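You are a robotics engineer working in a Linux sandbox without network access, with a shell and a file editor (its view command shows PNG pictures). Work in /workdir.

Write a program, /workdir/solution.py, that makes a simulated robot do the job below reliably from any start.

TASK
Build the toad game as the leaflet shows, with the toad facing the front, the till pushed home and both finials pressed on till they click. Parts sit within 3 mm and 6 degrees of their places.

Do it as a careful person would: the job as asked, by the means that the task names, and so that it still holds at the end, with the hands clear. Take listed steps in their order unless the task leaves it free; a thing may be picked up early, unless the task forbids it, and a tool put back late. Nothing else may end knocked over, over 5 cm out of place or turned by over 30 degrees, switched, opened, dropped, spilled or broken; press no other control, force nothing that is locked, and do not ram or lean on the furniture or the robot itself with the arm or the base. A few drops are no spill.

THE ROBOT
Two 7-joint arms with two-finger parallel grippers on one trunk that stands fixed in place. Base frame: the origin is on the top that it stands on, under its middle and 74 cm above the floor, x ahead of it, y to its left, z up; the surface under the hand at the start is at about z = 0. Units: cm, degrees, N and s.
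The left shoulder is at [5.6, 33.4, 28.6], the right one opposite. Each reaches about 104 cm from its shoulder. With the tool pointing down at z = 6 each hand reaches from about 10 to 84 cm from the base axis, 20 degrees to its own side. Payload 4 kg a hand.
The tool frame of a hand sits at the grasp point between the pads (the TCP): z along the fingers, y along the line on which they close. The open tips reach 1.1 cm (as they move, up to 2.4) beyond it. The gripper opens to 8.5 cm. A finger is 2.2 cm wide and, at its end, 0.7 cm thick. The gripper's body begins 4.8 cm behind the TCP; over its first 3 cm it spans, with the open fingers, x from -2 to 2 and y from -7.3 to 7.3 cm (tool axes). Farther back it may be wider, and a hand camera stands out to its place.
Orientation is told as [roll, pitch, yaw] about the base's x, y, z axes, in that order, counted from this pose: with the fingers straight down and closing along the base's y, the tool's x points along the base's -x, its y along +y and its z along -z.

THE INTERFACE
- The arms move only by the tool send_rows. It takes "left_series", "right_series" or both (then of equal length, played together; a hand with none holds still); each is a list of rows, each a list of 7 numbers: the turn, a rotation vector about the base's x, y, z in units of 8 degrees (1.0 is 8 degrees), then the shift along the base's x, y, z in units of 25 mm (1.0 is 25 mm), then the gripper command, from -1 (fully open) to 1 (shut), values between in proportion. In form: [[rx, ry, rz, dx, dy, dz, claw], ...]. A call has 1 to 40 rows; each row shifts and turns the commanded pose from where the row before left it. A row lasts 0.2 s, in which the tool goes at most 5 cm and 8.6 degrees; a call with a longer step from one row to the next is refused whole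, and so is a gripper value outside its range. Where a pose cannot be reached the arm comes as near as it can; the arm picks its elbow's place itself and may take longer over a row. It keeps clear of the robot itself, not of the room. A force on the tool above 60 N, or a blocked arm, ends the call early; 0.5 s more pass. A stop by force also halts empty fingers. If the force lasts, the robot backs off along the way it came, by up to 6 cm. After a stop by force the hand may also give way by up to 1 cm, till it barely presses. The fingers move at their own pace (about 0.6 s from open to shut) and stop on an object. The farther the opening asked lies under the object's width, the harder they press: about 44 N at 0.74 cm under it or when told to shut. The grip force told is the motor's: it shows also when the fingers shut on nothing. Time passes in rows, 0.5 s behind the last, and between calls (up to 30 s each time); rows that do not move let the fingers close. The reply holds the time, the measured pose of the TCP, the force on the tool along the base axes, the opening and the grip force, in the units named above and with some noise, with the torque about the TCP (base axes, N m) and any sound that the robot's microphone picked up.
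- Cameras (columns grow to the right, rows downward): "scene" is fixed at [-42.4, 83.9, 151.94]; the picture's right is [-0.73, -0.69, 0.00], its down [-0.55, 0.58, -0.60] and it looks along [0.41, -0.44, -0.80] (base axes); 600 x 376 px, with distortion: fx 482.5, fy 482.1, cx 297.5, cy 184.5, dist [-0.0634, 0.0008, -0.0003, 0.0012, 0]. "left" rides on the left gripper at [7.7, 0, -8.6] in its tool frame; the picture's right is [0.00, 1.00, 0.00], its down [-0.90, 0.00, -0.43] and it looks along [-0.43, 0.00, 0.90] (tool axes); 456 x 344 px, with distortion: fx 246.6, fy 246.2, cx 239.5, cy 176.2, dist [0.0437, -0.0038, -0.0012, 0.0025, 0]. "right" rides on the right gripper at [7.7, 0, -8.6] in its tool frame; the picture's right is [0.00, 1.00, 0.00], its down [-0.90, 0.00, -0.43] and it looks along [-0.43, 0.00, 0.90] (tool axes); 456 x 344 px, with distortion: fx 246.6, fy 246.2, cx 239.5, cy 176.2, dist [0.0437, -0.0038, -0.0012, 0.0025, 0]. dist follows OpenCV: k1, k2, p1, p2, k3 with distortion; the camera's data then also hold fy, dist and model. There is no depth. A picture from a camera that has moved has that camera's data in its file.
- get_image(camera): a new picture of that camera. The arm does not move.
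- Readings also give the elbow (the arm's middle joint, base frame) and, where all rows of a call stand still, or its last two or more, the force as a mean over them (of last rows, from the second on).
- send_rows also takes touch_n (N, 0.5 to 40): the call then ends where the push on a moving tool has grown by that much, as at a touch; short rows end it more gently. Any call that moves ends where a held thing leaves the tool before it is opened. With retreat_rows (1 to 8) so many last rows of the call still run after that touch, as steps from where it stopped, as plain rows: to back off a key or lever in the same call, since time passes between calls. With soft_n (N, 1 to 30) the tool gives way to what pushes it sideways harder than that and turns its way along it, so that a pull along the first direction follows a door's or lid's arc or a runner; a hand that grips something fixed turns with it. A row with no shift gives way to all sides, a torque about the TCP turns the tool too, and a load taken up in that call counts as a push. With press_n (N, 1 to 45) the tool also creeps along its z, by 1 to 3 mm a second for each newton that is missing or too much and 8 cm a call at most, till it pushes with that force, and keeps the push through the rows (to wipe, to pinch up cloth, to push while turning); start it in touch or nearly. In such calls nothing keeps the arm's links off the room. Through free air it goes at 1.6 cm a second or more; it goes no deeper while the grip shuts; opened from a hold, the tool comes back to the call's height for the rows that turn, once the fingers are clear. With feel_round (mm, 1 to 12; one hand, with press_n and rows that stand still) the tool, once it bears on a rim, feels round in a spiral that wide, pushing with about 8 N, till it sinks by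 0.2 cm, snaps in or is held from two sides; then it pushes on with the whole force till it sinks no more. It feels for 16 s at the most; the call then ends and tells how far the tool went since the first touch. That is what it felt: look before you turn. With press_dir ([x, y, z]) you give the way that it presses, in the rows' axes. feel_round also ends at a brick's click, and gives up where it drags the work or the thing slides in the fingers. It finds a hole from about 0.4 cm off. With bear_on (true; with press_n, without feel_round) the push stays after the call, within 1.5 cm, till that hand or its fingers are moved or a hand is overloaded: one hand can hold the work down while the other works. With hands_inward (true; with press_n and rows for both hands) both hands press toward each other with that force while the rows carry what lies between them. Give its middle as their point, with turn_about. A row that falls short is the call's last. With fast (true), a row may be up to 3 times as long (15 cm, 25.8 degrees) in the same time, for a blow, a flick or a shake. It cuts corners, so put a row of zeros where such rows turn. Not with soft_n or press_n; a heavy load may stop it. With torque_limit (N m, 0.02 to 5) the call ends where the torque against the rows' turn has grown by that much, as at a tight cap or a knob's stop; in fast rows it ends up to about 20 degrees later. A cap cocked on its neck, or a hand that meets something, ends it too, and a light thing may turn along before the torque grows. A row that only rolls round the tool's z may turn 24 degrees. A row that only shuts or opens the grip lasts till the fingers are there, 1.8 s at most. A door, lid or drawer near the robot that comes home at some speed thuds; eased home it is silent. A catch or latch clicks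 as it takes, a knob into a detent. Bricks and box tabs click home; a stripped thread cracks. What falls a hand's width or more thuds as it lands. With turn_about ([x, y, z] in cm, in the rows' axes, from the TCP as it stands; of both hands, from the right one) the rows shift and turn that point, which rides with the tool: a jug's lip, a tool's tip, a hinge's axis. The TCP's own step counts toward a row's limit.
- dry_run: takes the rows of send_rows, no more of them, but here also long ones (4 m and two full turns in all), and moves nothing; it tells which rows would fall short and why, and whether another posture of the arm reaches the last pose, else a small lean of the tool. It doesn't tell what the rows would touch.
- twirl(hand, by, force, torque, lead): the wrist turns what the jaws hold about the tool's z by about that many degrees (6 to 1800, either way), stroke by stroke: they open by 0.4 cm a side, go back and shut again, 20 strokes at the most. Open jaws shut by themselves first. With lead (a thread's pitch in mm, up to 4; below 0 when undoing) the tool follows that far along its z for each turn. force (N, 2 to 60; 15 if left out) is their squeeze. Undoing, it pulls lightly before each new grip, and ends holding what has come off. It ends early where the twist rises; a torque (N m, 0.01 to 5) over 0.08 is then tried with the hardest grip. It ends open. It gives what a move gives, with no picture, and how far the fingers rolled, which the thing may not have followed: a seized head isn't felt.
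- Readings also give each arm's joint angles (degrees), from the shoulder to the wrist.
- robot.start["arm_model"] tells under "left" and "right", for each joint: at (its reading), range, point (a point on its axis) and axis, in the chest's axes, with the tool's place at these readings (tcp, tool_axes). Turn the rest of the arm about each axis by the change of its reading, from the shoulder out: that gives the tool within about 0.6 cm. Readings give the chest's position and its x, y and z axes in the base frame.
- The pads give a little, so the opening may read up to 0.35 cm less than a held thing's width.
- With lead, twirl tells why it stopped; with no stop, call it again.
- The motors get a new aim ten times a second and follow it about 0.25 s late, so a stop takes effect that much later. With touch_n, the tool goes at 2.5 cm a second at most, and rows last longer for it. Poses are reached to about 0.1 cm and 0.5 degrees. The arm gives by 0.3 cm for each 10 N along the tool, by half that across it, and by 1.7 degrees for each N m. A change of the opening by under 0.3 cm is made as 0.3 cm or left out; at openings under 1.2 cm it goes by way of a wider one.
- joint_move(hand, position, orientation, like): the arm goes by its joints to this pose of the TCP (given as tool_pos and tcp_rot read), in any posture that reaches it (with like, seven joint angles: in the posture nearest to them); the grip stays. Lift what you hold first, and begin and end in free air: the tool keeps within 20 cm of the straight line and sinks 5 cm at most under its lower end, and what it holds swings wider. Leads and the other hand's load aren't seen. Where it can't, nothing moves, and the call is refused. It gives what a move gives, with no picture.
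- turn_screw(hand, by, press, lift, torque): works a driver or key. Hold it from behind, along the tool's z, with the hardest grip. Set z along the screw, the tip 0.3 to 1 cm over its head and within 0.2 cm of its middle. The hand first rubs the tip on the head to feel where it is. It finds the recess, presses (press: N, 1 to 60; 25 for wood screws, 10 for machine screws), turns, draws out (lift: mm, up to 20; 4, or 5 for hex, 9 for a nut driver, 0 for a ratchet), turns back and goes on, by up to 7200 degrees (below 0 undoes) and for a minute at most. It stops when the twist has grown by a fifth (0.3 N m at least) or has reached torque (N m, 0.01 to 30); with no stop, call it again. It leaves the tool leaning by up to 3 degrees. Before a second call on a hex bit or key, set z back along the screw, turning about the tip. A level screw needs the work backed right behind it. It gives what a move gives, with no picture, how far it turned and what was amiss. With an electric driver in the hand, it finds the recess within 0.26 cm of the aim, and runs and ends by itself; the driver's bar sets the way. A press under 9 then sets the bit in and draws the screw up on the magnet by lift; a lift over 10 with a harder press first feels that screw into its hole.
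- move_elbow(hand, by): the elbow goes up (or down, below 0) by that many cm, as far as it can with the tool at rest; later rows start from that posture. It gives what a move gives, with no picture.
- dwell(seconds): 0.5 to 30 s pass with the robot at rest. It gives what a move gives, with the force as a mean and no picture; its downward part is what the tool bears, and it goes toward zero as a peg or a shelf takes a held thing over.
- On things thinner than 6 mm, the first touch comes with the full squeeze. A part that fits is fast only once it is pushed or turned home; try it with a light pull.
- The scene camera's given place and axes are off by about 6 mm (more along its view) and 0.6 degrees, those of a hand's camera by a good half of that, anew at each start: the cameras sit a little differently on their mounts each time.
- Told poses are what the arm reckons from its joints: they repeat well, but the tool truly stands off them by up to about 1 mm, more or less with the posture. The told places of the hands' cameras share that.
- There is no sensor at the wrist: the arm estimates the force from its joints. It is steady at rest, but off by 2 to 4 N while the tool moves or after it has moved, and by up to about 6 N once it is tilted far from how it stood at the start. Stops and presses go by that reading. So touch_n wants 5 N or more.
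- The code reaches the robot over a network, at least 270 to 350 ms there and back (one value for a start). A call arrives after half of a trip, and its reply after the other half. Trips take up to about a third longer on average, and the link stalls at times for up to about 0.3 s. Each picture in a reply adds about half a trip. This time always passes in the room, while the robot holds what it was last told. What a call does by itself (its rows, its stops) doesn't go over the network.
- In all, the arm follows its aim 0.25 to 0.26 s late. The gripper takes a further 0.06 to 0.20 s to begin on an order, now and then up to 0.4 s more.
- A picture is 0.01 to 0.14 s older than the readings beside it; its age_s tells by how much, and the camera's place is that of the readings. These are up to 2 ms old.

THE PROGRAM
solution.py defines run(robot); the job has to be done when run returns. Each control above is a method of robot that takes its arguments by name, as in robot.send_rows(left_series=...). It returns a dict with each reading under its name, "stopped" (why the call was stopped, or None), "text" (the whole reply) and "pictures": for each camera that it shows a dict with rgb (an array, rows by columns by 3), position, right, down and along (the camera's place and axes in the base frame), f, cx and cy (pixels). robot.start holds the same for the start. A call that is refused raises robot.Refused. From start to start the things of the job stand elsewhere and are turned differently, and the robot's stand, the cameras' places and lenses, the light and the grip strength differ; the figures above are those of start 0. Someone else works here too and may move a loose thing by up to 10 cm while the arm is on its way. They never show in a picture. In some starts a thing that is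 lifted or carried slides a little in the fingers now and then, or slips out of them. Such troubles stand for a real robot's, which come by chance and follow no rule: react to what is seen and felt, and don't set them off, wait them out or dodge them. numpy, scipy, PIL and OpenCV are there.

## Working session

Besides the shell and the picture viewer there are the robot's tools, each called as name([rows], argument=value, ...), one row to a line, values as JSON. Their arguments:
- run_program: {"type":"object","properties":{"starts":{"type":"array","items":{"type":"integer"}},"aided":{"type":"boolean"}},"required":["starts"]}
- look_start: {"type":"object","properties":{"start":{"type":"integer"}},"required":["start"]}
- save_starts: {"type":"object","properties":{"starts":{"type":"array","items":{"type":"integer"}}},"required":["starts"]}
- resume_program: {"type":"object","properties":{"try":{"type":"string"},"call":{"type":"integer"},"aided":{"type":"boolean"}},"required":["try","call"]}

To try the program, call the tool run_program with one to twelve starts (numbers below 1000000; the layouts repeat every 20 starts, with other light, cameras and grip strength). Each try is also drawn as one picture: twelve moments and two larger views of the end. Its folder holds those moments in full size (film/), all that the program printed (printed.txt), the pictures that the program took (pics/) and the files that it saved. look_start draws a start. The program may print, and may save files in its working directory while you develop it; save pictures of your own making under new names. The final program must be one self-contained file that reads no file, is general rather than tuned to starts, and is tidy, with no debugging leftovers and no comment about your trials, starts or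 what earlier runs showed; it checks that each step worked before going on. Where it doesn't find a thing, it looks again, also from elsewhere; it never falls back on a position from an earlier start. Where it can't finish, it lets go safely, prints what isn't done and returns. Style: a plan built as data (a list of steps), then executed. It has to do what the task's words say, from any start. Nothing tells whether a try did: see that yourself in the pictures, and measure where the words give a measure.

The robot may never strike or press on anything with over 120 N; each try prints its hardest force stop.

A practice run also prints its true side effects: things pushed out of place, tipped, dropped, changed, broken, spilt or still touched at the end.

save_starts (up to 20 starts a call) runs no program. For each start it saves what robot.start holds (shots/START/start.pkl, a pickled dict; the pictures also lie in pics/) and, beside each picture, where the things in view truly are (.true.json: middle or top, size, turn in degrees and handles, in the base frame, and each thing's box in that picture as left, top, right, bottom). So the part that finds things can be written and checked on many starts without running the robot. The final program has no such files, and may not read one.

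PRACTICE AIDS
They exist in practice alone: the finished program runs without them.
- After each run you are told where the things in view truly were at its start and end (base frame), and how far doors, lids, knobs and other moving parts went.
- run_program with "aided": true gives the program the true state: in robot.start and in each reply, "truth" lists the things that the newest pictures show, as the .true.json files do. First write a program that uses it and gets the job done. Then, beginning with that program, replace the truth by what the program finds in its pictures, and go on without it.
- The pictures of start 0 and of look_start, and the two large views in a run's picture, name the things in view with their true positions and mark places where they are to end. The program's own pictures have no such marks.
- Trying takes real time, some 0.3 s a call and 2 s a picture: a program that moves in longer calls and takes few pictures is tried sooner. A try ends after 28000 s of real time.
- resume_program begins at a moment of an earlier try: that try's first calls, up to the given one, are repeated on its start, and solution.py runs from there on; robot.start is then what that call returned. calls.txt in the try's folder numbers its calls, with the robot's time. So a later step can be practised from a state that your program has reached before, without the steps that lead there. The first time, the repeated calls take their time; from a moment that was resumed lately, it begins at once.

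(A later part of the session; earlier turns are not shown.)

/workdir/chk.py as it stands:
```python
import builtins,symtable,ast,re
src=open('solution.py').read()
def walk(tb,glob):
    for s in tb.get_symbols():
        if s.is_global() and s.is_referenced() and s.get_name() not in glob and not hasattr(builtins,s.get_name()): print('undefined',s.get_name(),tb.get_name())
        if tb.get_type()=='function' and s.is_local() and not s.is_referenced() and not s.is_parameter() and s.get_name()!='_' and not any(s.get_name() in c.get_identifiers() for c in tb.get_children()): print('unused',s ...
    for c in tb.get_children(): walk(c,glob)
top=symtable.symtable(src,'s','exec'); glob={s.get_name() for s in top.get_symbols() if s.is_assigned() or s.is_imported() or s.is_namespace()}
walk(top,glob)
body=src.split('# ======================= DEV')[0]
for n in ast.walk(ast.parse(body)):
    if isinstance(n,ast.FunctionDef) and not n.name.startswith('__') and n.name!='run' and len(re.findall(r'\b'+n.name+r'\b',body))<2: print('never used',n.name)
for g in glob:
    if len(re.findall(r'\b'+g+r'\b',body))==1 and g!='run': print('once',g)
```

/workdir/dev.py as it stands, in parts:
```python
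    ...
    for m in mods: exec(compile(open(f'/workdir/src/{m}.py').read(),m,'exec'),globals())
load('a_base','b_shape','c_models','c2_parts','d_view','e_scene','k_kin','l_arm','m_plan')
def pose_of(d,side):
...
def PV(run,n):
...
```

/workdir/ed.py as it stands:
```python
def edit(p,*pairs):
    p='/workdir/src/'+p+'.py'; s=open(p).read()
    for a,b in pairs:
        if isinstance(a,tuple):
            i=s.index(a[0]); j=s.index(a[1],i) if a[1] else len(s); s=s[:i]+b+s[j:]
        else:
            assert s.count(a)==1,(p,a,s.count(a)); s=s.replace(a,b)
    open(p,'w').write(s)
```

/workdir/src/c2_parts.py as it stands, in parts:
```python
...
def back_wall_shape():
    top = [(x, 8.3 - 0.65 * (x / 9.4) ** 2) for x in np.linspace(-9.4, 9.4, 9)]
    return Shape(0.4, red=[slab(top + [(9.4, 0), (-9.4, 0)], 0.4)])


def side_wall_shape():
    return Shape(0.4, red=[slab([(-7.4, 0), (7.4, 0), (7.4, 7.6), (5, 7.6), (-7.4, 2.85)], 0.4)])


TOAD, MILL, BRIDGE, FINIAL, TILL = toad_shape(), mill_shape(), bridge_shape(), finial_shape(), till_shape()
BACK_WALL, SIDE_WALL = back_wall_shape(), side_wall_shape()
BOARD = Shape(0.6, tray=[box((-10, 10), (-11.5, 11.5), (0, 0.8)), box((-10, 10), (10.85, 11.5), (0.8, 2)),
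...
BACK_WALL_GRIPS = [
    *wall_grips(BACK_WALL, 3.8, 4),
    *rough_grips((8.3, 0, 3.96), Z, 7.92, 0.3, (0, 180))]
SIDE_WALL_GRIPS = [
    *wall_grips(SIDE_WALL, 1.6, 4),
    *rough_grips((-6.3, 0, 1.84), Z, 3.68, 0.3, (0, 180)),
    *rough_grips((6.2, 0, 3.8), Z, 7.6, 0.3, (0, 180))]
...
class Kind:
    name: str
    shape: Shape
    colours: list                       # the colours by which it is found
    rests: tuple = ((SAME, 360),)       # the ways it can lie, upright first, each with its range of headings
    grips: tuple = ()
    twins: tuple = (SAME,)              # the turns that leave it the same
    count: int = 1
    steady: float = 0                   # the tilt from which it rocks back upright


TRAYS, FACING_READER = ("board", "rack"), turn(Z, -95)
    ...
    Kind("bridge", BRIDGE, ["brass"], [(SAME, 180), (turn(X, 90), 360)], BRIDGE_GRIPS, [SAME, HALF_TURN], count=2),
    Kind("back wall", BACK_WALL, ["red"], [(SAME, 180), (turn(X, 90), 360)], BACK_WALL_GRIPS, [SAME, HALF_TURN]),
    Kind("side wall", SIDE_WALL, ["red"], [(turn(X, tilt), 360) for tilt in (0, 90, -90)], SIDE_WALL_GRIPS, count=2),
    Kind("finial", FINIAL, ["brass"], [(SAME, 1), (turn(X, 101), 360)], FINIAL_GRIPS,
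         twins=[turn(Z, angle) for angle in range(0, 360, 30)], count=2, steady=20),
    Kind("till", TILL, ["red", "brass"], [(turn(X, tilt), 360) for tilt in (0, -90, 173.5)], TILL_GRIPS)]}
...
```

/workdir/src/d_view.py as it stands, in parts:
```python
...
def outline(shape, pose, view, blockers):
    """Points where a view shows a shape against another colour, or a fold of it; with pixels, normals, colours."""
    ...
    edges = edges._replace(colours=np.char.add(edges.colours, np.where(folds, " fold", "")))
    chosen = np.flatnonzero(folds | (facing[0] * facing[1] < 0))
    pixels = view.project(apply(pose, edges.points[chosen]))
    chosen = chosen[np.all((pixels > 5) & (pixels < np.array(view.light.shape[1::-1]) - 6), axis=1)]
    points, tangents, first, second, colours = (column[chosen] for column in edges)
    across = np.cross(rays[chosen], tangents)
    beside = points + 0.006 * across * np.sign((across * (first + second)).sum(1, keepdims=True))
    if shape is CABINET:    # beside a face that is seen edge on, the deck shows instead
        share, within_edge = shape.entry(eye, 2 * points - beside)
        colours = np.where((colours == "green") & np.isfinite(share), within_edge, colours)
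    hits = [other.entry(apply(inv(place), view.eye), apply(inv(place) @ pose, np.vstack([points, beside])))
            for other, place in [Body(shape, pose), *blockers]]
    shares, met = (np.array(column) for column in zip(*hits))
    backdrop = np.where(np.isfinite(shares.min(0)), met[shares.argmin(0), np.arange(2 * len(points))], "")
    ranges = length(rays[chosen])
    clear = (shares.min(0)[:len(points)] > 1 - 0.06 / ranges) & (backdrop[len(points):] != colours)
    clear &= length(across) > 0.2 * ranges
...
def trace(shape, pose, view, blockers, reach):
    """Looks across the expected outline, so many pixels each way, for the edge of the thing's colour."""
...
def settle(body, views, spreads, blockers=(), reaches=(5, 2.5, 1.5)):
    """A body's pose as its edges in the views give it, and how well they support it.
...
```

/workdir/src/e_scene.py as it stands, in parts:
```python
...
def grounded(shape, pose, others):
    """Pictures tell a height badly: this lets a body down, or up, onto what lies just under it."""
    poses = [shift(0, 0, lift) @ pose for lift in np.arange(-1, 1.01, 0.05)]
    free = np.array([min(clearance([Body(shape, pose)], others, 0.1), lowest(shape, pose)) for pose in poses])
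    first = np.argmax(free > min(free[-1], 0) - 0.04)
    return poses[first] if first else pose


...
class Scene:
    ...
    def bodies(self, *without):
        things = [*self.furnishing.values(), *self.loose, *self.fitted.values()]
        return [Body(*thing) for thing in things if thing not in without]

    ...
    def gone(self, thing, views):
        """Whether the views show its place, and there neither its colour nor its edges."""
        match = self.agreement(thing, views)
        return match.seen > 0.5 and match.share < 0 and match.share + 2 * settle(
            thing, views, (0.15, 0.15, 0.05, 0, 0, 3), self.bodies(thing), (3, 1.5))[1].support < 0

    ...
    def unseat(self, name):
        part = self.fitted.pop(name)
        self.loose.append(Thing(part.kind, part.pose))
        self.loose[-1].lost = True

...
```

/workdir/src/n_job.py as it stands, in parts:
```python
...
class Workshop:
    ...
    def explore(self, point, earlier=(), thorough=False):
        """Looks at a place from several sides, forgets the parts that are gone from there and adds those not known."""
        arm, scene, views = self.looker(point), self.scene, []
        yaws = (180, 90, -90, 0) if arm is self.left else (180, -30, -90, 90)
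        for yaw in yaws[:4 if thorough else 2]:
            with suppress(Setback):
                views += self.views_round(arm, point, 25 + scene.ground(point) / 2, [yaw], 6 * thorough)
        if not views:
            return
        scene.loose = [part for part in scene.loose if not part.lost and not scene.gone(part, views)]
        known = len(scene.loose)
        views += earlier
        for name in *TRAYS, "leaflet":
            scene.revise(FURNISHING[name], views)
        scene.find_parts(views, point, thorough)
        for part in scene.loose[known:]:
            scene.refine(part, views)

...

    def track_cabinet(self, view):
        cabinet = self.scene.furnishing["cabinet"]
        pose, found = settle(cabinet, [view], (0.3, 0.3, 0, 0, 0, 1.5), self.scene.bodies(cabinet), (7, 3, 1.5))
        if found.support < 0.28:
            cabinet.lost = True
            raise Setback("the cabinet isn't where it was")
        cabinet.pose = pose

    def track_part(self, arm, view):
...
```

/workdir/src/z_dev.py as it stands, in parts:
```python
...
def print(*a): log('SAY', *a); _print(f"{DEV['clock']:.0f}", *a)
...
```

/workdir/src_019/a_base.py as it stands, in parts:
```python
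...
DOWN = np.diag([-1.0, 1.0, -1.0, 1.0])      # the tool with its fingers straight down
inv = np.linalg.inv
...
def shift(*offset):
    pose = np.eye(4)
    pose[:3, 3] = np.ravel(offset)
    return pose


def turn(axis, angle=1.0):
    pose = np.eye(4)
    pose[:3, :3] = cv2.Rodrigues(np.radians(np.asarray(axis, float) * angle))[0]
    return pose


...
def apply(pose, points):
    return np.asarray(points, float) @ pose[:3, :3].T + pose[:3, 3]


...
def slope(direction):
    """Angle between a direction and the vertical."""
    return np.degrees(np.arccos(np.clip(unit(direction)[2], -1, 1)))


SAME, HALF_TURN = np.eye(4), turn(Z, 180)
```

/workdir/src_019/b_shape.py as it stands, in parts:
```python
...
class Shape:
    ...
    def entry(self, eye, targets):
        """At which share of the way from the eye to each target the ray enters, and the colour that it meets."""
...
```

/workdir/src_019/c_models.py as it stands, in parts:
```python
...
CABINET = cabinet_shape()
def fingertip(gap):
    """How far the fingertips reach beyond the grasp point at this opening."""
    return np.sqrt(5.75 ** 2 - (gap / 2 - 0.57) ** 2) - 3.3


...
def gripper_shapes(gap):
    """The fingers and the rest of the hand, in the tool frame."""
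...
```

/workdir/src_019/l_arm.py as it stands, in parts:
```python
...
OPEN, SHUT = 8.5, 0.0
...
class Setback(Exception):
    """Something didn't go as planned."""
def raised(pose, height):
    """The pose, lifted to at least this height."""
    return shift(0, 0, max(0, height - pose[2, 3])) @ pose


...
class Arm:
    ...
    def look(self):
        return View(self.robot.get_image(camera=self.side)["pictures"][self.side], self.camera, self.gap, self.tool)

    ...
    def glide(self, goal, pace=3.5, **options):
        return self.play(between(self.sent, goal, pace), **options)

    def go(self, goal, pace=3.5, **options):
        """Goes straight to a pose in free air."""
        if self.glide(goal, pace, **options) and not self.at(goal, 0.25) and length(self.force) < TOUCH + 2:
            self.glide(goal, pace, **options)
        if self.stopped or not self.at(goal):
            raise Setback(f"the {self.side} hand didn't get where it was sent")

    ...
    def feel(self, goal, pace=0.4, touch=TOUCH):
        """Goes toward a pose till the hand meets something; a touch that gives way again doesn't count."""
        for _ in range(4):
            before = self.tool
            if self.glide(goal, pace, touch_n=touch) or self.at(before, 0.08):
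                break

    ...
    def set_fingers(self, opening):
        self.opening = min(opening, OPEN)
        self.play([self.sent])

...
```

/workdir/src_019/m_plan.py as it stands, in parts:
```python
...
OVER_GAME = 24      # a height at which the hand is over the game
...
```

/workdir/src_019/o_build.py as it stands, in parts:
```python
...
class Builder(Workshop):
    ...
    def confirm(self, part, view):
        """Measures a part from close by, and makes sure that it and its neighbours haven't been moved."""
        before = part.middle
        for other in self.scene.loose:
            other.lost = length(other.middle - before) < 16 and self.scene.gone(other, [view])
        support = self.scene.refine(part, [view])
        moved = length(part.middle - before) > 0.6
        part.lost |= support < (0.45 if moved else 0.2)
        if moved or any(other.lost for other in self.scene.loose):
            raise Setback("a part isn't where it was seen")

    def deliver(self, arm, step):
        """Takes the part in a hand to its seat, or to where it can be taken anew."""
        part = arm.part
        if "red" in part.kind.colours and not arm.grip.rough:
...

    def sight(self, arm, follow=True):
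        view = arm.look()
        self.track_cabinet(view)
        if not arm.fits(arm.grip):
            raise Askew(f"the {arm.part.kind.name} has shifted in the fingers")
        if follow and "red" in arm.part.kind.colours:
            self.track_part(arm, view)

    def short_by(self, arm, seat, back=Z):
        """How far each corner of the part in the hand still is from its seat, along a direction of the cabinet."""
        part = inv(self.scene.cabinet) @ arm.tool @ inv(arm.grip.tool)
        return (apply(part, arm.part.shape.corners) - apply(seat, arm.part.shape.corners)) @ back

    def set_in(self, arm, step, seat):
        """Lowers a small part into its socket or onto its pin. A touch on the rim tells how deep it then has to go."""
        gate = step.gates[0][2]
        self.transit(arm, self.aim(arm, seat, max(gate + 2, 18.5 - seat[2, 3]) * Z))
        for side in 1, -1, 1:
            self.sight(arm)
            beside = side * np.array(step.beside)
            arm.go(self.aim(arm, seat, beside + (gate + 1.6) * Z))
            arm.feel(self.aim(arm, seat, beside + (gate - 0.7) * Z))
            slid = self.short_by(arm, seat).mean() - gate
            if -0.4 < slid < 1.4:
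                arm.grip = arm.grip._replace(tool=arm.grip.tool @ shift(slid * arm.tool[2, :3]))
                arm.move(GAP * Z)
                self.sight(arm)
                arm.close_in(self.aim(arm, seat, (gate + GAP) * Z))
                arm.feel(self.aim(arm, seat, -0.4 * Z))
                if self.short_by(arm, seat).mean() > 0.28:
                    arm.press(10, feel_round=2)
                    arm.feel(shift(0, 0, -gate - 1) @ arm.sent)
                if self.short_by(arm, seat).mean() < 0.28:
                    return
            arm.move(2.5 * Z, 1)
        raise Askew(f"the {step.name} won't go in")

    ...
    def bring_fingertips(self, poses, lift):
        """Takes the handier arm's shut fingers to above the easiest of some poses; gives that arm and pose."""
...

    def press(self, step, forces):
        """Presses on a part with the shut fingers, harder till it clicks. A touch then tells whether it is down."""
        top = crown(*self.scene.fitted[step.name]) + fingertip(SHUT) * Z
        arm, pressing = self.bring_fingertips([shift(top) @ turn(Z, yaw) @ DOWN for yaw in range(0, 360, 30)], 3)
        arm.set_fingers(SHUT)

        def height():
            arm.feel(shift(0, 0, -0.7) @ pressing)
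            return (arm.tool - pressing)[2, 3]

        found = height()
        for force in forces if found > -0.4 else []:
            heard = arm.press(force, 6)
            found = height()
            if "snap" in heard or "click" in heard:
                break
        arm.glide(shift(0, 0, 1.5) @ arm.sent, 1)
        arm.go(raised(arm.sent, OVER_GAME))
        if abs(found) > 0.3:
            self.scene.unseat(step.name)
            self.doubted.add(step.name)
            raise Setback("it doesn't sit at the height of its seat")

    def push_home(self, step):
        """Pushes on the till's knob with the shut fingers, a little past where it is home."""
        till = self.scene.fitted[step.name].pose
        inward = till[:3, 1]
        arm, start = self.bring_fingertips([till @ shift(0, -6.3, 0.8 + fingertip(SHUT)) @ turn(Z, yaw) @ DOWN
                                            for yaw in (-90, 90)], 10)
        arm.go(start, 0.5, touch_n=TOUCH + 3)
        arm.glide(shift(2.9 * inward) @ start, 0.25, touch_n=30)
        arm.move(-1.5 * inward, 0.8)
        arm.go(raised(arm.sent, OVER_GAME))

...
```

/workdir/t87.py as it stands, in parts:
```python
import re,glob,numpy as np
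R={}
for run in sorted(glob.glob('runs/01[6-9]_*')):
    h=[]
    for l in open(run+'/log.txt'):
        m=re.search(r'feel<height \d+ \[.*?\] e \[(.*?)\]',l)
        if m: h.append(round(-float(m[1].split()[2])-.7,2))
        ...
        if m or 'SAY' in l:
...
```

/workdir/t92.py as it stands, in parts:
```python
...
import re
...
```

```bash
cd /workdir && export OMP_NUM_THREADS=1 && python t92.py && python t30.py "[('017_start78',75),('017_start78',74)]"; sed -n 1,50p src/z_dev.py | cut -c1-220
```

```text
016_start43 62:de_in n60 s0.45>0.60 d0.12>0.08 | 64:enter n29 s0.92>0.92 d0.05>0.05 | 65:liver n75 s0.63>0.65 d0.07>0.07
016_start45 69:de_in n72 s1.03>1.03 d0.13>0.13 | 71:de_in n117 s0.31>0.70 d0.13>0.19 | 73:enter n24 s0.91>0.91 d0.01>0.02 | 74:liver n53 s0.55>0.55 d0.06>0.04
016_start46 75:de_in n73 s1.01>1.01 d0.10>0.10 | 77:enter n28 s0.89>0.89 d0.03>0.03 | 78:liver n88 s0.56>0.57 d0.02>0.02
016_start47 75:de_in n73 s1.01>1.01 d0.10>0.11 | 77:de_in n116 s0.43>0.98 d0.13>0.12 | 79:enter n27 s0.93>0.93 d0.01>0.02 | 80:liver n69 s0.44>0.45 d0.07>0.07
016_start48 69:de_in n72 s1.05>1.05 d0.04>0.04 | 71:enter n25 s0.92>0.92 d0.03>0.03 | 72:liver n55 s0.68>0.68 d0.12>0.12
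016_start49 81:de_in n37 s0.67>0.67 d0.10>0.09 | 83:enter n30 s0.92>0.92 d0.02>0.02 | 84:liver n77 s0.54>0.57 d0.04>0.03
016_start50 65:de_in n72 s0.41>0.95 d0.12>0.11 | 67:enter n26 s0.86>0.86 d0.01>0.01 | 68:liver n64 s0.35>0.36 d0.06>0.06
016_start51 65:de_in n73 s0.95>0.95 d0.06>0.06 | 67:enter n25 s0.92>0.92 d0.03>0.03 | 68:liver n63 s0.63>0.63 d0.01>0.01
016_start55 68:de_in n26 s0.83>0.83 d0.20>0.20 | 70:enter n27 s0.93>0.93 d0.01>0.01 | 71:liver n64 s0.58>0.58 d0.08>0.08
016_start59 68:de_in n70 s0.85>0.85 d0.11>0.12 | 70:enter n26 s0.82>0.82 d0.04>0.04 | 71:liver n72 s0.32>0.35 d0.05>0.02
017_start61 73:de_in n71 s0.94>0.94 d0.03>0.03 | 75:enter n26 s0.90>0.90 d0.04>0.04 | 76:liver n70 s0.55>0.56 d0.10>0.09
017_start62 79:de_in n71 s1.01>1.01 d0.16>0.15 | 81:enter n25 s0.83>0.83 d0.01>0.01 | 82:liver n66 s0.36>0.38 d0.04>0.05
017_start65 77:de_in n74 s1.02>1.02 d0.07>0.07 | 79:enter n25 s0.92>0.92 d0.00>0.00 | 80:liver n57 s0.44>0.44 d0.05>0.05
017_start70 79:de_in n139 s0.41>0.77 d0.12>0.11 | 81:enter n30 s0.93>0.93 d0.06>0.06 | 82:liver n77 s0.60>0.58 d0.09>0.09
017_start73 85:de_in n72 s0.91>0.91 d0.13>0.13 | 87:enter n26 s0.82>0.82 d0.04>0.03 | 88:liver n72 s0.48>0.50 d0.05>0.05
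017_start74 82:de_in n38 s0.61>0.61 d0.05>0.05 | 84:enter n27 s0.87>0.87 d0.05>0.05 | 85:liver n67 s0.57>0.57 d0.08>0.08
017_start78 73:de_in n172 s0.82>0.79 d0.12>0.12 | 75:enter n32 s0.34>0.00 d0.14>0.00 | 76:liver n101 s0.56>0.56 d0.08>0.08
018_start64 99:de_in n139 s0.83>0.80 d0.14>0.13 | 101:enter n27 s0.81>0.81 d0.17>0.18 | 102:liver n86 s0.70>0.70 d0.20>0.20
018_start68 80:de_in n71 s1.04>1.04 d0.10>0.10 | 82:enter n24 s0.92>0.92 d0.00>0.00 | 83:liver n58 s0.57>0.57 d0.11>0.12
018_start73 94:de_in n73 s0.89>0.89 d0.12>0.13 | 96:enter n26 s0.79>0.79 d0.04>0.04 | 97:liver n70 s0.42>0.42 d0.08>0.08
018_start76 127:de_in n73 s1.03>1.03 d0.09>0.09 | 129:enter n25 s0.93>0.93 d0.01>0.01 | 130:liver n55 s0.51>0.51 d0.03>0.03
018_start83 75:de_in n39 s0.68>0.69 d0.07>0.07 | 77:enter n30 s0.94>0.94 d0.00>0.00 | 78:liver n78 s0.53>0.53 d0.01>0.01
018_start86 86:de_in n73 s1.01>1.01 d0.04>0.04 | 88:de_in n71 s0.99>0.99 d0.09>0.09 | 90:de_in n72 s0.99>0.99 d0.08>0.08 | 92:enter n25 s0.89>0.89 d0.00>0.00 | 93:liver n75 s0.45>0.45 d0.01>0.01
018_start91 91:de_in n76 s0.94>0.94 d0.16>0.16 | 93:enter n29 s0.90>0.90 d0.07>0.08
018_start95 109:de_in n43 s0.70>0.70 d0.09>0.09 | 111:enter n29 s0.91>0.91 d0.00>0.01 | 112:liver n74 s0.57>0.57 d0.05>0.05
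019_start102 69:de_in n28 s0.79>0.79 d0.23>0.23 | 71:enter n27 s0.92>0.92 d0.03>0.03 | 72:liver n66 s0.55>0.55 d0.08>0.08
019_start103 69:de_in n25 s0.73>0.73 d0.19>0.19 | 71:enter n26 s0.93>0.93 d0.03>0.03 | 72:liver n70 s0.57>0.57 d0.04>0.04
019_start105 61:de_in n111 s1.00>1.00 d0.04>0.04 | 63:enter n24 s0.91>0.91 d0.03>0.04 | 64:liver n63 s0.48>0.48 d0.04>0.05
019_start107 82:de_in n27 s0.87>0.87 d0.07>0.07 | 84:enter n26 s0.92>0.92 d0.09>0.09 | 85:liver n65 s0.48>0.48 d0.09>0.08
019_start109 93:de_in n72 s0.87>0.87 d0.12>0.12 | 95:enter n24 s0.78>0.78 d0.00>0.00 | 96:liver n66 s0.46>0.46 d0.06>0.06
019_start110 64:de_in n24 s0.84>0.84 d0.05>0.06 | 66:enter n26 s0.87>0.87 d0.04>0.04 | 67:liver n60 s0.54>0.54 d0.01>0.02
019_start112 89:de_in n77 s1.01>1.01 d0.14>0.14 | 91:enter n27 s0.93>0.93 d0.02>0.02 | 92:liver n74 s0.53>0.53 d0.04>0.04
019_start114 65:de_in n56 s0.15>0.85 d0.09>0.09 | 77:de_in n106 s0.44>0.95 d0.17>0.18 | 79:enter n23 s0.81>0.81 d0.01>0.01 | 80:liver n54 s0.47>0.47 d0.02>0.03
019_start115 75:de_in n44 s0.71>0.68 d0.09>0.10 | 77:enter n28 s0.92>0.92 d0.03>0.03 | 78:liver n73 s0.54>0.54 d0.05>0.05
019_start118 74:de_in n34 s0.57>0.57 d0.16>0.16 | 76:enter n28 s0.92>0.92 d0.01>0.01 | 77:liver n75 s0.46>0.46 d0.04>0.04
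019_start119 84:de_in n72 s1.03>1.03 d0.07>0.07 | 86:enter n25 s0.83>0.83 d0.01>0.01 | 87:liver n48 s0.26>0.26 d0.04>0.04
# ======================= DEV ONLY =======================
import pickle, time, traceback, sys
DEV = dict(n=0, truth=[], clock=0, calls=0, text='')
LOG = open('log.txt', 'w', buffering=1)
class Budget(BaseException): pass
def fmt(v, d=2): return '[' + ' '.join(f'{x:.{d}f}' for x in np.ravel(v)) + ']'
def caller(k=2):
    f = sys._getframe(k); names = []
    while f and len(names) < 2:
        if f.f_code.co_name not in ('play', 'glide', 'go', 'move', 'wrapped', '<listcomp>', '<lambda>', 'dev_play', 'dev_look', 'dev_measure', 'settle', 'fit'): names.append(f.f_code.co_name)
        f = f.f_back
    return '<'.join(names)
def log(*a): _print(f"{DEV['clock']:.0f}#{DEV['calls']}", *a, file=LOG)
_print = print
def print(*a): log('SAY', *a); _print(f"{DEV['clock']:.0f}", *a)
class Spy:
    def __init__(s, r): s.r = r; s.start = r.start; s.Refused = r.Refused; DEV['keys'] = set(r.start); DEV['t0'] = r.start['clock']
    def __getattr__(s, n):
        def f(**k):
            DEV['calls'] += 1
            if DEV['clock'] - DEV['t0'] > MAX_CLOCK or DEV['n'] > MAX_LOOKS: raise Budget()
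            if n == 'joint_move': log('try JM', k['hand'], fmt(k['position'], 0))
            d = getattr(s.r, n)(**k); DEV['clock'] = d.get('clock', DEV['clock']); DEV['reply'] = d; DEV['text'] = d.get('text', '')
            if n == 'get_image': DEV['truth'] = d.get('truth', [])
            if n == 'joint_move': log('JOINT_MOVE', k['hand'], fmt(k['position'], 0), fmt(k['like'], 0))
            return d
        return f
MAX_CLOCK, MAX_LOOKS = 1900, 260
_play, _look, _measure, _run = Arm.play, Arm.look, measure, run
def dev_play(s, poses, **o):
    try: ok = _play(s, poses, **o)
    finally:
        extra = [l[:160] for l in DEV['text'].split('\n') if l.split(':')[0] not in DEV['keys'] and 'joints allow' not in l and 'mean force' not in l and 'changed by as much' not in l and l.strip()]
        log(s.side[0], caller(), len(poses), *[f'{k}={v}' for k, v in o.items() if k != 'touch_n'], fmt(s.tool[:3, 3]), 'e', fmt((poses[-1] - s.tool)[:3, 3]), f'{apart(s.tool, poses[-1])[1]:.1f}', 'F', fmt(s.force, 0), '
            *(['q', fmt(s.angles, 0)] if 'transit' in caller() else []), 'TOUCH' if s.stopped and 'changed by' in s.stopped else '', *extra)
    return ok
def truth_of(s):
    t = [t for t in DEV['truth'] if s.part and s.part.kind.name in t['name'].replace('toad game', '')]
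    if not t: return ''
    t = min(t, key=lambda t: length(s.part.middle - t['centre']))
    return f"true-est {fmt(s.tool[:3, :3].T @ (t['centre'] - s.part.middle))} tilt {t['tilt']}/{slope(s.part.pose[:3, 2]):.1f} yaw {t['yaw']}/{heading(s.part.pose[:3, 0]):.1f}"
def dev_look(s):
    v = _look(s); DEV['n'] += 1; v.number = DEV['n']; p = DEV['reply']['pictures'][s.side]; B = DEV['builder']
    pickle.dump(dict(picture=p, reading=s.tool, side=s.side, gap=s.gap, mount=s.camera.mount, error=s.camera.error, cream=s.camera.cream, truth=DEV['truth'], where=caller(), calls=DEV['calls'],
                     things=[(t.kind.name, t.pose) for t in [*B.scene.furnishing.values(), *B.scene.loose]], fitted=[(n, t.kind.name, t.seat) for n, t in B.scene.fitted.items()],
                     held=s.part and (s.part.kind.name, s.grip.tool, s.grip.width)), open(f"v{DEV['n']:03d}.pkl", 'wb'))
    log('LOOK', DEV['n'], s.side[0], caller(), truth_of(s))
    return v
def dev_measure(sightings, *a, **k):
    f = _measure(sightings, *a, **k); DEV['found'] = f; shape = sightings[0].shape
```

View /workdir/tmp/a.png

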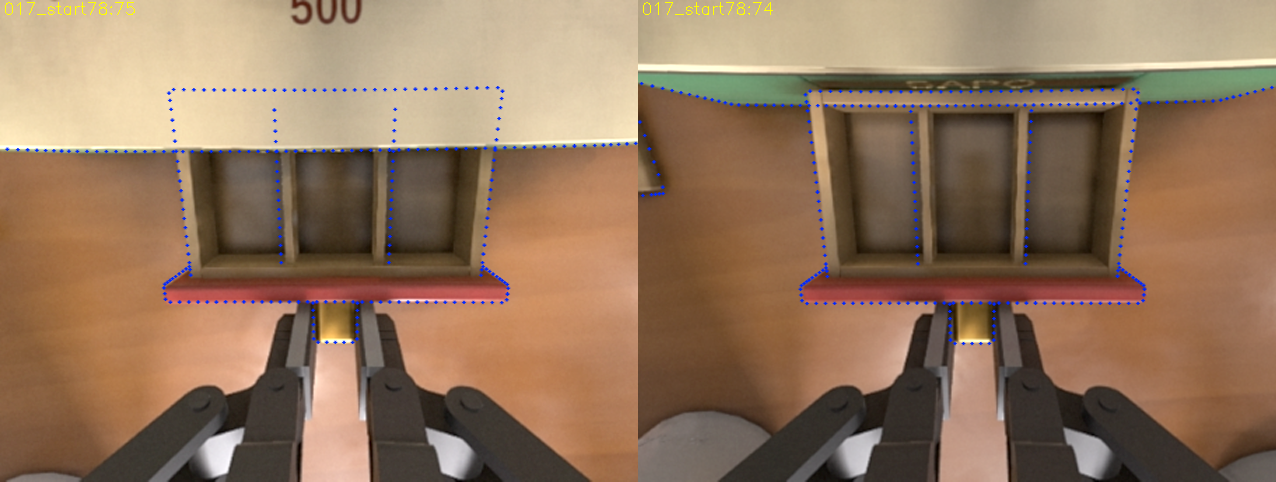

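```bash
cd /workdir && export OMP_NUM_THREADS=1 && cat > t94.py <<'E'
from dev import *
v=PV('017_start78',75); sc=v.scene; c=sc.furnishing['cabinet']
P,px,n,col=outline(CABINET,c.pose,v,[*v.hand,*sc.bodies(c)])
print(Counter(col), P.round(1)[:6], apply(inv(c.pose),v.eye))
for r in 7,3,1.5:
    t=trace(CABINET,c.pose,v,[*v.hand,*sc.bodies(c)],r); print(r,t.weights.round(2), (t.pixels-px)[:,1].round(1))
p,f=settle(c,[v],(0.3,0.3,0,0,0,1.5),sc.bodies(c),(7,3,1.5)); print(f)
E
python t94.py
```

```text
Counter({np.str_('green'): 32}) [[10.8 -9.   0. ]
 [10.4 -9.   0. ]
 [10.  -9.   0. ]
 [ 9.6 -9.   0. ]
 [ 9.2 -9.   0. ]
 [ 8.8 -9.   0. ]] [ 0.2235649  -9.28180872 15.34363011]
7 [0.06 0.02 0.03 0.01 0.02 0.04 0.03 0.57 0.87 0.79 0.05 0.05 0.03 0.02
 0.8  0.01 0.01 0.79 0.86 1.03 0.76 0.08 0.05 0.04 0.06 0.06 0.06 0.04
 0.02 0.02 0.01 0.01] [-2.1 -2.1 -4.4 -2.4 -2.3 -2.1 -2.   2.8  2.4  2.4 -2.5 -2.2 -2.1 -2.
  2.8 -2.1 -2.1  0.5  2.8  2.8  0.3 -1.7 -1.9 -2.  -2.1 -0.8 -1.  -1.2
 -1.4 -1.5 -1.8 -1.9]
3 [0.06 0.02 0.01 0.01 0.02 0.04 0.03 0.02 0.88 0.81 0.05 0.05 0.03 0.02
 0.8  0.01 0.01 0.79 0.86 1.04 0.76 0.08 0.05 0.04 0.06 0.06 0.06 0.04
 0.02 0.02 0.01 0.01] [-2.1 -2.1 -2.3 -2.4 -2.3 -2.1 -2.  -2.1  2.4  2.4 -2.5 -2.2 -2.1 -2.
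  2.8 -2.1 -2.1  0.5  2.8  2.8  0.3 -1.7 -1.9 -2.  -2.1 -0.8 -1.  -1.2
 -1.4 -1.5 -1.8 -1.9]
1.5 [0.   0.   0.   0.   0.   0.   0.   0.   0.   0.   0.   0.   0.   0.
 0.   0.   0.   0.79 0.   0.   0.76 0.08 0.   0.   0.   0.06 0.06 0.04
 0.02 0.02 0.   0.  ] [-1.7 -1.7 -1.7 -1.7 -1.7 -1.7 -1.7 -1.7 -1.7 -1.7 -1.7 -1.7 -1.7 -1.7
 -1.7 -1.7 -1.7  0.5 -1.7 -1.7  0.3 -1.7 -1.7 -1.7 -1.7 -0.8 -1.  -1.2
 -1.4 -1.5 -1.7 -1.7]
Measure(values=array([0., 0., 0., 0., 0., 0., 0., 0.]), doubts=array([0.3, 0.3, 0. , 0. , 0. , 1.5, 0. , 0. ]), support=np.float64(0.0))
```

```bash
cd /workdir && export OMP_NUM_THREADS=1 && cat > e1.py <<'E'
from ed import edit
edit('d_view',("shape.entry(eye, 2 * points - beside)","shape.entry(eye, 3 * points - 2 * beside)"))
edit('n_job',('''    def track_cabinet(self, view):
        cabinet = self.scene.furnishing["cabinet"]
        pose, found = settle(cabinet, [view], (0.3, 0.3, 0, 0, 0, 1.5), self.scene.bodies(cabinet), (7, 3, 1.5))
        if found.support < 0.28:
            cabinet.lost = True
            raise Setback("the cabinet isn't where it was")
        cabinet.pose = pose
''','''    def track_cabinet(self, view, glimpse=False):
        """Follows small shifts of the cabinet. A mere glimpse of it is too little to tell that it is gone."""
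        cabinet = self.scene.furnishing["cabinet"]
        pose, found = settle(cabinet, [view], (0.3, 0.3, 0, 0, 0, 1.5), self.scene.bodies(cabinet), (7, 3, 1.5))
        if found.support > 0.28:
            cabinet.pose = pose
        elif not glimpse:
            cabinet.lost = True
            raise Setback("the cabinet isn't where it was")
'''))
edit('o_build',('''    def sight(self, arm, follow=True):
        view = arm.look()
        self.track_cabinet(view)
''','''    def sight(self, arm, follow=True, glimpse=False):
        view = arm.look()
        self.track_cabinet(view, glimpse)
'''),('''                    with suppress(Setback):
                        self.track_cabinet(arm.look())
''','''                    self.track_cabinet(arm.look(), glimpse=True)
'''),('''        self.sight(arm)
        return self.short_by(arm, seat, -Y)''','''        self.sight(arm, glimpse=True)
        return self.short_by(arm, seat, -Y)'''))
E
python e1.py && python t92.py | awk '{print}' | tr '|' '\n' | grep -E "s[0-9.]+>0\.[0-4]" | head -40; python t94.py | tail -1
```

```text
 80:liver n69 s0.44>0.45 d0.07>0.07
 68:liver n64 s0.35>0.36 d0.06>0.06
 71:liver n72 s0.32>0.35 d0.05>0.02
 82:liver n66 s0.36>0.38 d0.04>0.05
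 80:liver n57 s0.44>0.44 d0.05>0.05
 75:enter n32 s0.34>0.02 d0.14>0.03 
 97:liver n70 s0.42>0.42 d0.08>0.08
 93:liver n75 s0.45>0.45 d0.01>0.01
 64:liver n63 s0.48>0.48 d0.04>0.05
 85:liver n65 s0.48>0.48 d0.09>0.08
 96:liver n66 s0.46>0.46 d0.06>0.06
 80:liver n54 s0.47>0.47 d0.02>0.03
 77:liver n75 s0.46>0.46 d0.04>0.04
 87:liver n48 s0.26>0.26 d0.04>0.04
       0.1576585 , 0.        , 0.        ]), support=np.float64(0.021782378396034596))
```

```bash
cd /workdir && export OMP_NUM_THREADS=1 && python t94.py | head -1; cat t93.py; cat t85.py
```

```text
Counter({np.str_('green'): 30, np.str_('cream'): 2}) [[10.8 -9.   0. ]
from dev import *
ims=[]
for run,n in eval(sys.argv[1]):
    v=PV(run,n); sc=v.scene; c=sc.furnishing['cabinet']; z=2.6
    im=full(v,[],z=z,gain=.6)
    pts,pix,nor,col=outline(CABINET,c.pose,v,[*v.hand,*sc.bodies(c)]); t=trace(CABINET,c.pose,v,[*v.hand,*sc.bodies(c)],3)
    for p,q,w in zip(pix,t.pixels,t.weights):
        cv2.circle(im,tuple(np.int32((p+.5)*z)),1,(255,0,0),-1); cv2.circle(im,tuple(np.int32((q+.5)*z)),2,(0,int(255*min(w,1)),int(255*(1-min(w,1)))),-1)
    ims.append(im[:int(sys.argv[2])]); print(run,n,Counter(col),t.weights.mean())
sheet(ims,'tmp/a.png',1)
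import re,glob,numpy as np
R=[]
for run in sorted(glob.glob('runs/01[6-9]_*')):
    last=''
    for l in open(run+'/log.txt'):
        m=re.search(r'LOOK (\d+) . (\S+)',l)
        if m: last=m.groups()
        m=re.search(r'held (\w+ wall) moved \[(.*?)\] \[(.*?)\] sup (\S+) true-est \[(.*?)\] tilt (\d+)/([\d.]+)',l)
        if m:
            e=np.array(m[5].split(),float); R.append((run[5:],last,m[1],e,int(m[6]),float(m[7]),float(m[4]),m[2],m[3]))
for k in 'back wall','side wall':
    E=np.array([r[3] for r in R if r[2]==k]); print(k,len(E),E.mean(0).round(2),E.std(0).round(2),np.percentile(np.abs(E),[50,90,97],axis=0).round(2))
for r in R:
    if abs(r[3][0])>.28 or abs(r[3][2])>.35 or abs(r[4]-r[5])>3: print(*r)
```

```bash
cd /workdir && export OMP_NUM_THREADS=1 && python - <<'E'
from ed import edit
edit('d_view',("shape.entry(eye, 3 * points - 2 * beside)","shape.entry(eye, 2 * points - beside)"))
E
python t87.py; sed -n 125,260p src/m_plan.py
```

```text
back 44 first [-0.1    -0.0685 -0.04   -0.01    0.01  ] last [-0.11  -0.077 -0.03  -0.01   0.02 ]
wall 83 first [-0.11 -0.08 -0.03  0.    2.87] last [-0.09  -0.079 -0.03   0.     0.3  ]
    018_start72 [2.67, -0.05, -0.03, -0.04, '12', -0.03, -0.03]
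    019_start110 [2.87, 2.82, '12', -0.03, -0.02]
    019_start118 [0.29, 0.3, '12', 0.3]
finial 75 first [-0.05  -0.013  0.09   0.15   0.16 ] last [-0.12  -0.09  -0.03   0.033  0.05 ]
    016_start42 [-0.04, -0.04, '25', -0.04, -0.04, '45', -0.07]
    016_start43 [-0.01, -0.01, '25', 0.02, '45', 0.03]
    016_start51 [-0.02, -0.02, '25', -0.02, '45', -0.02]
    017_start61 [0.09, 0.03, -0.02, '25', -0.02, '45', -0.03]
    017_start73 [0.05, 0.0, '25', -0.02, '45', -0.03]
    018_start64 [-0.05, -0.04, '25', -0.05, '45', -0.05]
    018_start76 [0.04, 0.0, '25', -0.01, '45', -0.01]
    018_start76 [-0.01, -0.04, '25', -0.02, -0.02, '45', -0.03]
    018_start86 [0.09, 0.06, '25', -0.01, '45', -0.01]
    019_start114 [0.04, -0.03, -0.03, '25', -0.04, -0.05, '45', -0.04]
        return chosen[:4]

    def layings(self, arm, grip, rotation):
        """Ways to set the part down so turned, each with the pose in which it then comes to rest."""
        kind, rest = self.part.kind, resting(self.part.shape, rotation)
        back = -(rest @ grip.tool)[:3, 2]
        rock = np.clip(slope(back) - 42, 0, kind.steady if slope(rest[:3, 2]) < 1 else 0)
        rocked = shift(0, 0, 0.1) @ resting(kind.shape, turn(unit(np.cross(back, Z)), rock) @ rotation)
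        for spot in self.remembered(self.spots, arm) if slope(back) - rock < STEEPEST else []:
            places = [shift(spot) @ turn(Z, angle) for angle in range(0, 360, 45)]
            options = [(self.hold(arm, place @ rocked, grip), place @ rest) for place in places
                       if clearance([Body(kind.shape, place @ rest)], self.obstacles, 1.1) > 1]
            yield from sorted((option for option in options if option[0]), key=lambda option: option[0].cost)

    def staging(self, arm, grip, carries):
        """Where to set down the part, so held, to get it to its seat in so many more carries."""
        best = None
        for rotation, _ in self.part.kind.rests:
            for hold, landing in itertools.islice(self.layings(arm, grip, rotation), 10):
                if carry := self.remembered(self.carry, landing, carries):
                    best = cheapest([best, hold._replace(cost=hold.cost + carry.cost / 2)])
                    if carry.cost < 3 * carries:
                        break
            if best:
                break
        return best

    def riddance(self, arm, grip):
        """Where to set down the part at all: as it can lie, or else as it hangs from the hand."""
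        for rotation, _ in self.part.kind.rests:
            for hold, _ in self.layings(arm, grip, rotation):
                return hold
        hanging, opening = resting(self.part.shape, DOWN @ inv(grip.tool)), min(grip.width + 1.6, OPEN)
        poses = [shift(spot) @ turn(Z, yaw) @ hanging for spot in self.spots(arm) for yaw in range(0, 360, 45)]
        costs = [arm.strain(pose @ grip.tool) - 10 * clearance(hands([pose @ grip.tool], opening), self.obstacles, 1)
                 for pose in poses]
        return cheapest(Hold(cost, pose, opening) for cost, pose in zip(costs, poses))

    def handover(self, giver, grip):
        """Where to hold out the part so that the other hand takes it by a grip that serves for the seat."""
        taker, opening, options = giver.other, 4.0, []
        giving = hands([grip.tool @ shift(0, 0, -back) for back in (0, 4, 8)], min(grip.width + 1.6, OPEN))
        for wanted, twin in itertools.product(self.part.kind.grips, self.part.kind.twins):
            tool = twin @ wanted.tool
            taking = hands([tool @ shift(0, 0, -back) for back in (0, 4, 8)], opening)
            if not options and self.onward(taker, wanted, 1) and clearance(taking, giving, 2.1) > 2:
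                spread = align(tool[:3, 2] - grip.tool[:3, 2], giver.outward * Y)
                for y, roll in itertools.product((-20, 0, 20), range(0, 360, 45)):
                    pose = shift(38, y, 26) @ turn(Y, roll) @ spread @ shift(-self.part.shape.middle)
                    bodies = [Body(shape, pose @ place) for shape, place in [*giving, *taking, (self.part.shape, SAME)]]
                    if min(lowest(*body) for body in bodies) > 5 and clearance(bodies, self.obstacles, 3.1) > 3:
                        cost = giver.strain(pose @ grip.tool) + taker.strain(pose @ tool) + pose[2, :3] @ tool[:3, 2]
                        options.append(Hold(cost + 4, pose, opening, "hand", twin, wanted))
        return cheapest(option for option in options if option.cost < MOST_STRAIN)

    def onward(self, arm, grip, carries):
        """Where the part, so held, is to go next to be in its seat after so many carries."""
        key = arm, grip.tool.round(2).tobytes(), grip.rough, carries
            self.known[key] = self.seating(arm, grip) if carries == 1 else self.staging(arm, grip, carries - 1)
            if carries == 2 and self.part.shape.radius > 8 and not self.known[key]:
                self.known[key] = self.handover(arm, grip)

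    def carry(self, pose, carries):
        """The first of so many carries that take the part from this pose to its seat, or None."""
        takings, best = [], None
        for arm, grip in itertools.product(self.arms, self.part.kind.grips):
            if arm.outward * pose[1, 3] > -15 and (carries > 1 or self.onward(arm, grip, 1)):
                hold = cheapest(self.hold(arm, pose @ twin, grip) for twin in self.part.kind.twins)
                takings += [Carry(hold.cost + grip.effort + arm.parked, arm, self.part, grip, hold)] if hold else []
        for taking in sorted(takings, key=lambda taking: taking.cost):
            if (not best or carries == 1) and (target := self.onward(taking.arm, taking.grip, carries)):
                best = cheapest([best, taking._replace(cost=taking.cost + target.cost)])
        return best

    def salvage(self):
        """Any way to pick the part up, if only to set it down in the open."""
        kind, pose = self.part.kind, self.part.pose
        takings = [(pose @ twin, grip) for twin in kind.twins for grip in kind.grips]
        takings += [(pose, grip) for grip in pinches(*self.part)]
        holds = [(arm, grip, self.hold(arm, twin, grip)) for twin, grip in takings for arm in self.arms
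                 if arm.outward * pose[1, 3] > -FARTHEST]
        return cheapest(Carry(hold.cost + grip.effort, arm, self.part, grip, hold) for arm, grip, hold in holds if hold)

    def slides(self):
        """Ways along which the part can be slid, as lists of motions, the shortest first."""
        (shape, pose), middle = self.part, self.part.middle
        lifted = shift(0, 0, 0.3) @ pose
        overlap = min(clearance([Body(shape, lifted)], self.obstacles, 1), 0) - 0.1
        queue, motions = [(0, [(0, 0, 0)])], {}
        while queue and len(motions) < 12000:
            distance, places = heapq.heappop(queue)
            x, y, angle = place = places[-1]
            if place not in motions:
                motions[place] = shift(x, y, 0) @ about(middle, turn(Z, 6 * angle))
                if clearance([Body(shape, motions[place] @ lifted)], self.obstacles, 0.1) > overlap:
                    yield [motions[place] for place in places]
                    for step in itertools.product((-1, 0, 1), repeat=3):
                        heapq.heappush(queue, (distance + length(step), places + [tuple(np.add(place, step))]))

    def dragging(self):
        """How two fingertips, pressed on a fallen wall, slide it to the nearest place where it can be gripped."""
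        def strain(arm, *tools):
            return max(arm.strain(tool) if arm.outward * tool[1, 3] > 2 - FARTHEST else np.inf for tool in tools)

        def open_to_hand(tool):
            return (clearance(hands([tool], OPEN), self.obstacles, 1.1) > 1
                    and min(strain(arm, tool) for arm in self.arms) < MOST_STRAIN / 2)

        (shape, pose), middle, kind = self.part, self.part.middle, self.part.kind
        up = pose[:3, 1] * np.sign(pose[2, 1])
        if shape not in (BACK_WALL, SIDE_WALL) or slope(up) > 35:
            return None
        flat = shift(*middle[:2], 0) @ resting(shape, align(up, Z) @ pose)
        takers = [flat @ twin @ grip.tool for twin in kind.twins for grip in kind.grips]
        takers = [tool for tool in takers if slope(-tool[:3, 2]) < 10]
        pressers = [shift(middle + along * pose[:3, 0] + (0.4 + fingertip(SPREAD)) * Z)
                    @ turn(Z, heading(pose[:3, 0]) + roll) @ DOWN for along in (0, -3, 3) for roll in range(0, 360, 90)]
        pressers = [(arm, tool) for tool in pressers for arm in self.arms if strain(arm, tool) < MOST_STRAIN
                    and room([shift(lift * Z) @ tool for lift in LIFTS], SPREAD, self.obstacles) > 0.2]
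        for way in self.slides() if pressers else []:
            if (clearance([Body(shape, way[-1] @ flat)], self.obstacles, 0.1) > 0
                    and any(open_to_hand(way[-1] @ tool) for tool in takers)):
                drags = [Drag(strain(arm, tool, way[-1] @ tool) + length(tool[:2, 3] - middle[:2]) / 2,
                              arm, [motion @ tool for motion in way], way[-1] @ flat) for arm, tool in pressers]
                if drag := cheapest(drag for drag in drags
                                    if drag.cost < MOST_STRAIN and room(drag.way, SPREAD, self.obstacles) > 0.2):
                    return drag
        return None
```

```bash
cd /workdir && export OMP_NUM_THREADS=1 && cat > e2.py <<'E'
from ed import edit
edit('c2_parts',('''    steady: float = 0                   # the tilt from which it rocks back upright
''','''    steady: float = 0                   # the tilt from which it rocks back upright
    tops: tuple = ()                    # where it is pressed down, each with how far its height there may be off
'''),
('''    Kind("back wall", BACK_WALL, ["red"], [(SAME, 180), (turn(X, 90), 360)], BACK_WALL_GRIPS, [SAME, HALF_TURN]),
    Kind("side wall", SIDE_WALL, ["red"], [(turn(X, tilt), 360) for tilt in (0, 90, -90)], SIDE_WALL_GRIPS, count=2),
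''','''    Kind("back wall", BACK_WALL, ["red"], [(SAME, 180), (turn(X, 90), 360)], BACK_WALL_GRIPS, [SAME, HALF_TURN],
         tops=[((0, 0, 8.3), 0.3)]),
    Kind("side wall", SIDE_WALL, ["red"], [(turn(X, tilt), 360) for tilt in (0, 90, -90)], SIDE_WALL_GRIPS, count=2,
         tops=[((5, 0, 7.6), 0.3), ((-2, 0, 4.92), 0.6)]),
'''),
("range(0, 360, 30)], count=2, steady=20),","range(0, 360, 30)], count=2, steady=20, tops=[((0, 0, 3.25), 0.3)]),"))
edit('o_build',(('    def press(self, step, forces):','    def push_home('),'''    def press(self, step, forces):
        """Presses a part down at each of its tops. It counts as loose if it then stands too high or too low."""
        part = self.scene.fitted[step.name]
        if any(abs(self.press_top(part, top, forces)) > slack for top, slack in part.kind.tops):
            self.scene.unseat(step.name)
            self.doubted.add(step.name)
            raise Setback("it doesn't sit at the height of its seat")

    def press_top(self, part, top, forces):
        """Presses with the shut fingers, harder till the part clicks. A touch then tells how high it still stands."""
        tips = shift(apply(part.pose, top) + fingertip(SHUT) * Z)
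        arm, pose = self.bring_fingertips([tips @ turn(Z, yaw) @ DOWN for yaw in range(0, 360, 30)], 5)
        pressing = grounded(gripper_shapes(SHUT)[0], pose, [part])
        arm.set_fingers(SHUT)

        def height():
            arm.feel(shift(0, 0, -1) @ pressing)
            return (arm.tool - pressing)[2, 3]

        found = height()
        for force in forces if found > -0.6 else []:
            heard = arm.press(force, 6)
            found = height()
            if "snap" in heard or "click" in heard:
                break
        arm.glide(shift(0, 0, 1.5) @ arm.sent, 1)
        arm.go(raised(arm.sent, OVER_GAME))
        return found

'''),
('''            raise Setback("a part isn't where it was seen")
''','''            raise Setback("a part isn't where it was seen")
        if part.shape in WALLS and slope(part.pose[:3, 2]) < 10:    # one view from above tells its ends badly
            along = part.pose[:3, 0]
            part.pose = shift((before - part.middle) @ along * along) @ part.pose
'''))
edit('c2_parts',("BACK_WALL, SIDE_WALL = back_wall_shape(), side_wall_shape()","WALLS = BACK_WALL, SIDE_WALL = back_wall_shape(), side_wall_shape()"))
edit('m_plan',("shape not in (BACK_WALL, SIDE_WALL)","shape not in WALLS"))
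E
cat ed.py; python e2.py; grep -n "def press\b" -B2 -A40 src/o_build.py | head -60; grep -E "=====|SAY" runs/019_start118/log.txt; ls runs/019_start118/state*
```

```text
def edit(p,*pairs):
    p='/workdir/src/'+p+'.py'; s=open(p).read()
    for a,b in pairs:
        if isinstance(a,tuple):
            i=s.index(a[0]); j=s.index(a[1],i) if a[1] else len(s); s=s[:i]+b+s[j:]
        else:
            assert s.count(a)==1,(p,a,s.count(a)); s=s.replace(a,b)
    open(p,'w').write(s)
381-        return arm, pose
382-
383:    def press(self, step, forces):
384-        """Presses a part down at each of its tops. It counts as loose if it then stands too high or too low."""
385-        part = self.scene.fitted[step.name]
386-        if any(abs(self.press_top(part, top, forces)) > slack for top, slack in part.kind.tops):
387-            self.scene.unseat(step.name)
388-            self.doubted.add(step.name)
389-            raise Setback("it doesn't sit at the height of its seat")
390-
391-    def press_top(self, part, top, forces):
392-        """Presses with the shut fingers, harder till the part clicks. A touch then tells how high it still stands."""
393-        tips = shift(apply(part.pose, top) + fingertip(SHUT) * Z)
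394-        arm, pose = self.bring_fingertips([tips @ turn(Z, yaw) @ DOWN for yaw in range(0, 360, 30)], 5)
395-        pressing = grounded(gripper_shapes(SHUT)[0], pose, [part])
396-        arm.set_fingers(SHUT)
397-
398-        def height():
399-            arm.feel(shift(0, 0, -1) @ pressing)
400-            return (arm.tool - pressing)[2, 3]
401-
402-        found = height()
403-        for force in forces if found > -0.6 else []:
404-            heard = arm.press(force, 6)
405-            found = height()
406-            if "snap" in heard or "click" in heard:
407-                break
408-        arm.glide(shift(0, 0, 1.5) @ arm.sent, 1)
409-        arm.go(raised(arm.sent, OVER_GAME))
410-        return found
411-
412-    def push_home(self, step):
413-        """Pushes on the till's knob with the shut fingers, a little past where it is home."""
414-        till = self.scene.fitted[step.name].pose
415-        inward = till[:3, 1]
416-        arm, start = self.bring_fingertips([till @ shift(0, -6.3, 0.8 + fingertip(SHUT)) @ turn(Z, yaw) @ DOWN
417-                                            for yaw in (-90, 90)], 10)
418-        arm.go(start, 0.5, touch_n=TOUCH + 3)
419-        arm.glide(shift(2.9 * inward) @ start, 0.25, touch_n=30)
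420-        arm.move(-1.5 * inward, 0.8)
421-        arm.go(raised(arm.sent, OVER_GAME))
422-
423-    # Making room
169#67    advance ======== toad True (1.6s)
178#71    advance ======== toad True 
231#97    advance ======== mill True (4.0s)
282#128    advance ======== left bridge True (3.5s)
328#157    advance ======== right bridge True (1.7s)
384#183    advance ======== back wall True (1.9s)
400#193    advance ======== back wall True 
461#224    advance ======== left wall True (2.2s)
478#234    advance ======== left wall True 
496#245 SAY right wall: the side wall slipped out of the fingers
634#312    advance ======== right wall True (3.7s)
648#321    advance ======== right wall True 
710#356    advance ======== left finial True (3.5s)
726#365    advance ======== left finial True 
772#393    advance ======== right finial True (1.8s)
788#402    advance ======== right finial True 
838#431    advance ======== till True (5.0s)
853#437    advance ======== till True 
876#443 SAY The toad game is built.
runs/019_start118/state128.pkl
runs/019_start118/state157.pkl
runs/019_start118/state183.pkl
runs/019_start118/state193.pkl
runs/019_start118/state224.pkl
runs/019_start118/state234.pkl
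runs/019_start118/state312.pkl
runs/019_start118/state321.pkl
runs/019_start118/state356.pkl
runs/019_start118/state365.pkl
runs/019_start118/state393.pkl
runs/019_start118/state402.pkl
runs/019_start118/state431.pkl
runs/019_start118/state437.pkl
runs/019_start118/state67.pkl
runs/019_start118/state71.pkl
runs/019_start118/state97.pkl
```

```bash
cd /workdir && export OMP_NUM_THREADS=1 && cat build.py && python - <<'E'
from ed import edit
edit('z_dev',("RESUME = None","RESUME = '/workdir/runs/019_start118/state312.pkl'"),
("for n, k, T in d['fitted']}\n","for n, k, T in d['fitted']}\n    sc.fitted[d['fitted'][-1][0]].fast = False\n"))
E
python build.py && python chk.py | grep -v unused; awk 'length>120' src/[a-o]*.py; head -3 runs/019_start118/calls.txt; sed -n 310,314p runs/019_start118/calls.txt
```

```text
import sys,glob,os
files=sorted(glob.glob('/workdir/src/*.py'))
if 'final' in sys.argv: files=[f for f in files if 'z_dev' not in f]
files.sort(key=lambda f:os.path.basename(f).replace('c2_','c_z'))
text='\n\n\n'.join(open(f).read().strip('\n') for f in files)+'\n'
compile(text,'solution.py','exec'); open('/workdir/solution.py','w').write(text); print(len(text.split('\n')),'lines')
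2455 lines
        solids = solids_of(self.loose, DECK) if kind.shape is CABINET else solids_of(self.bodies(old), 2.5, kind.colours)
1 1.5 s send_rows
2 1.9 s get_image
3 4.4 s send_rows
310 631.8 s send_rows
311 633.5 s send_rows
312 633.9 s get_image
313 635.8 s send_rows
314 636.9 s send_rows
```

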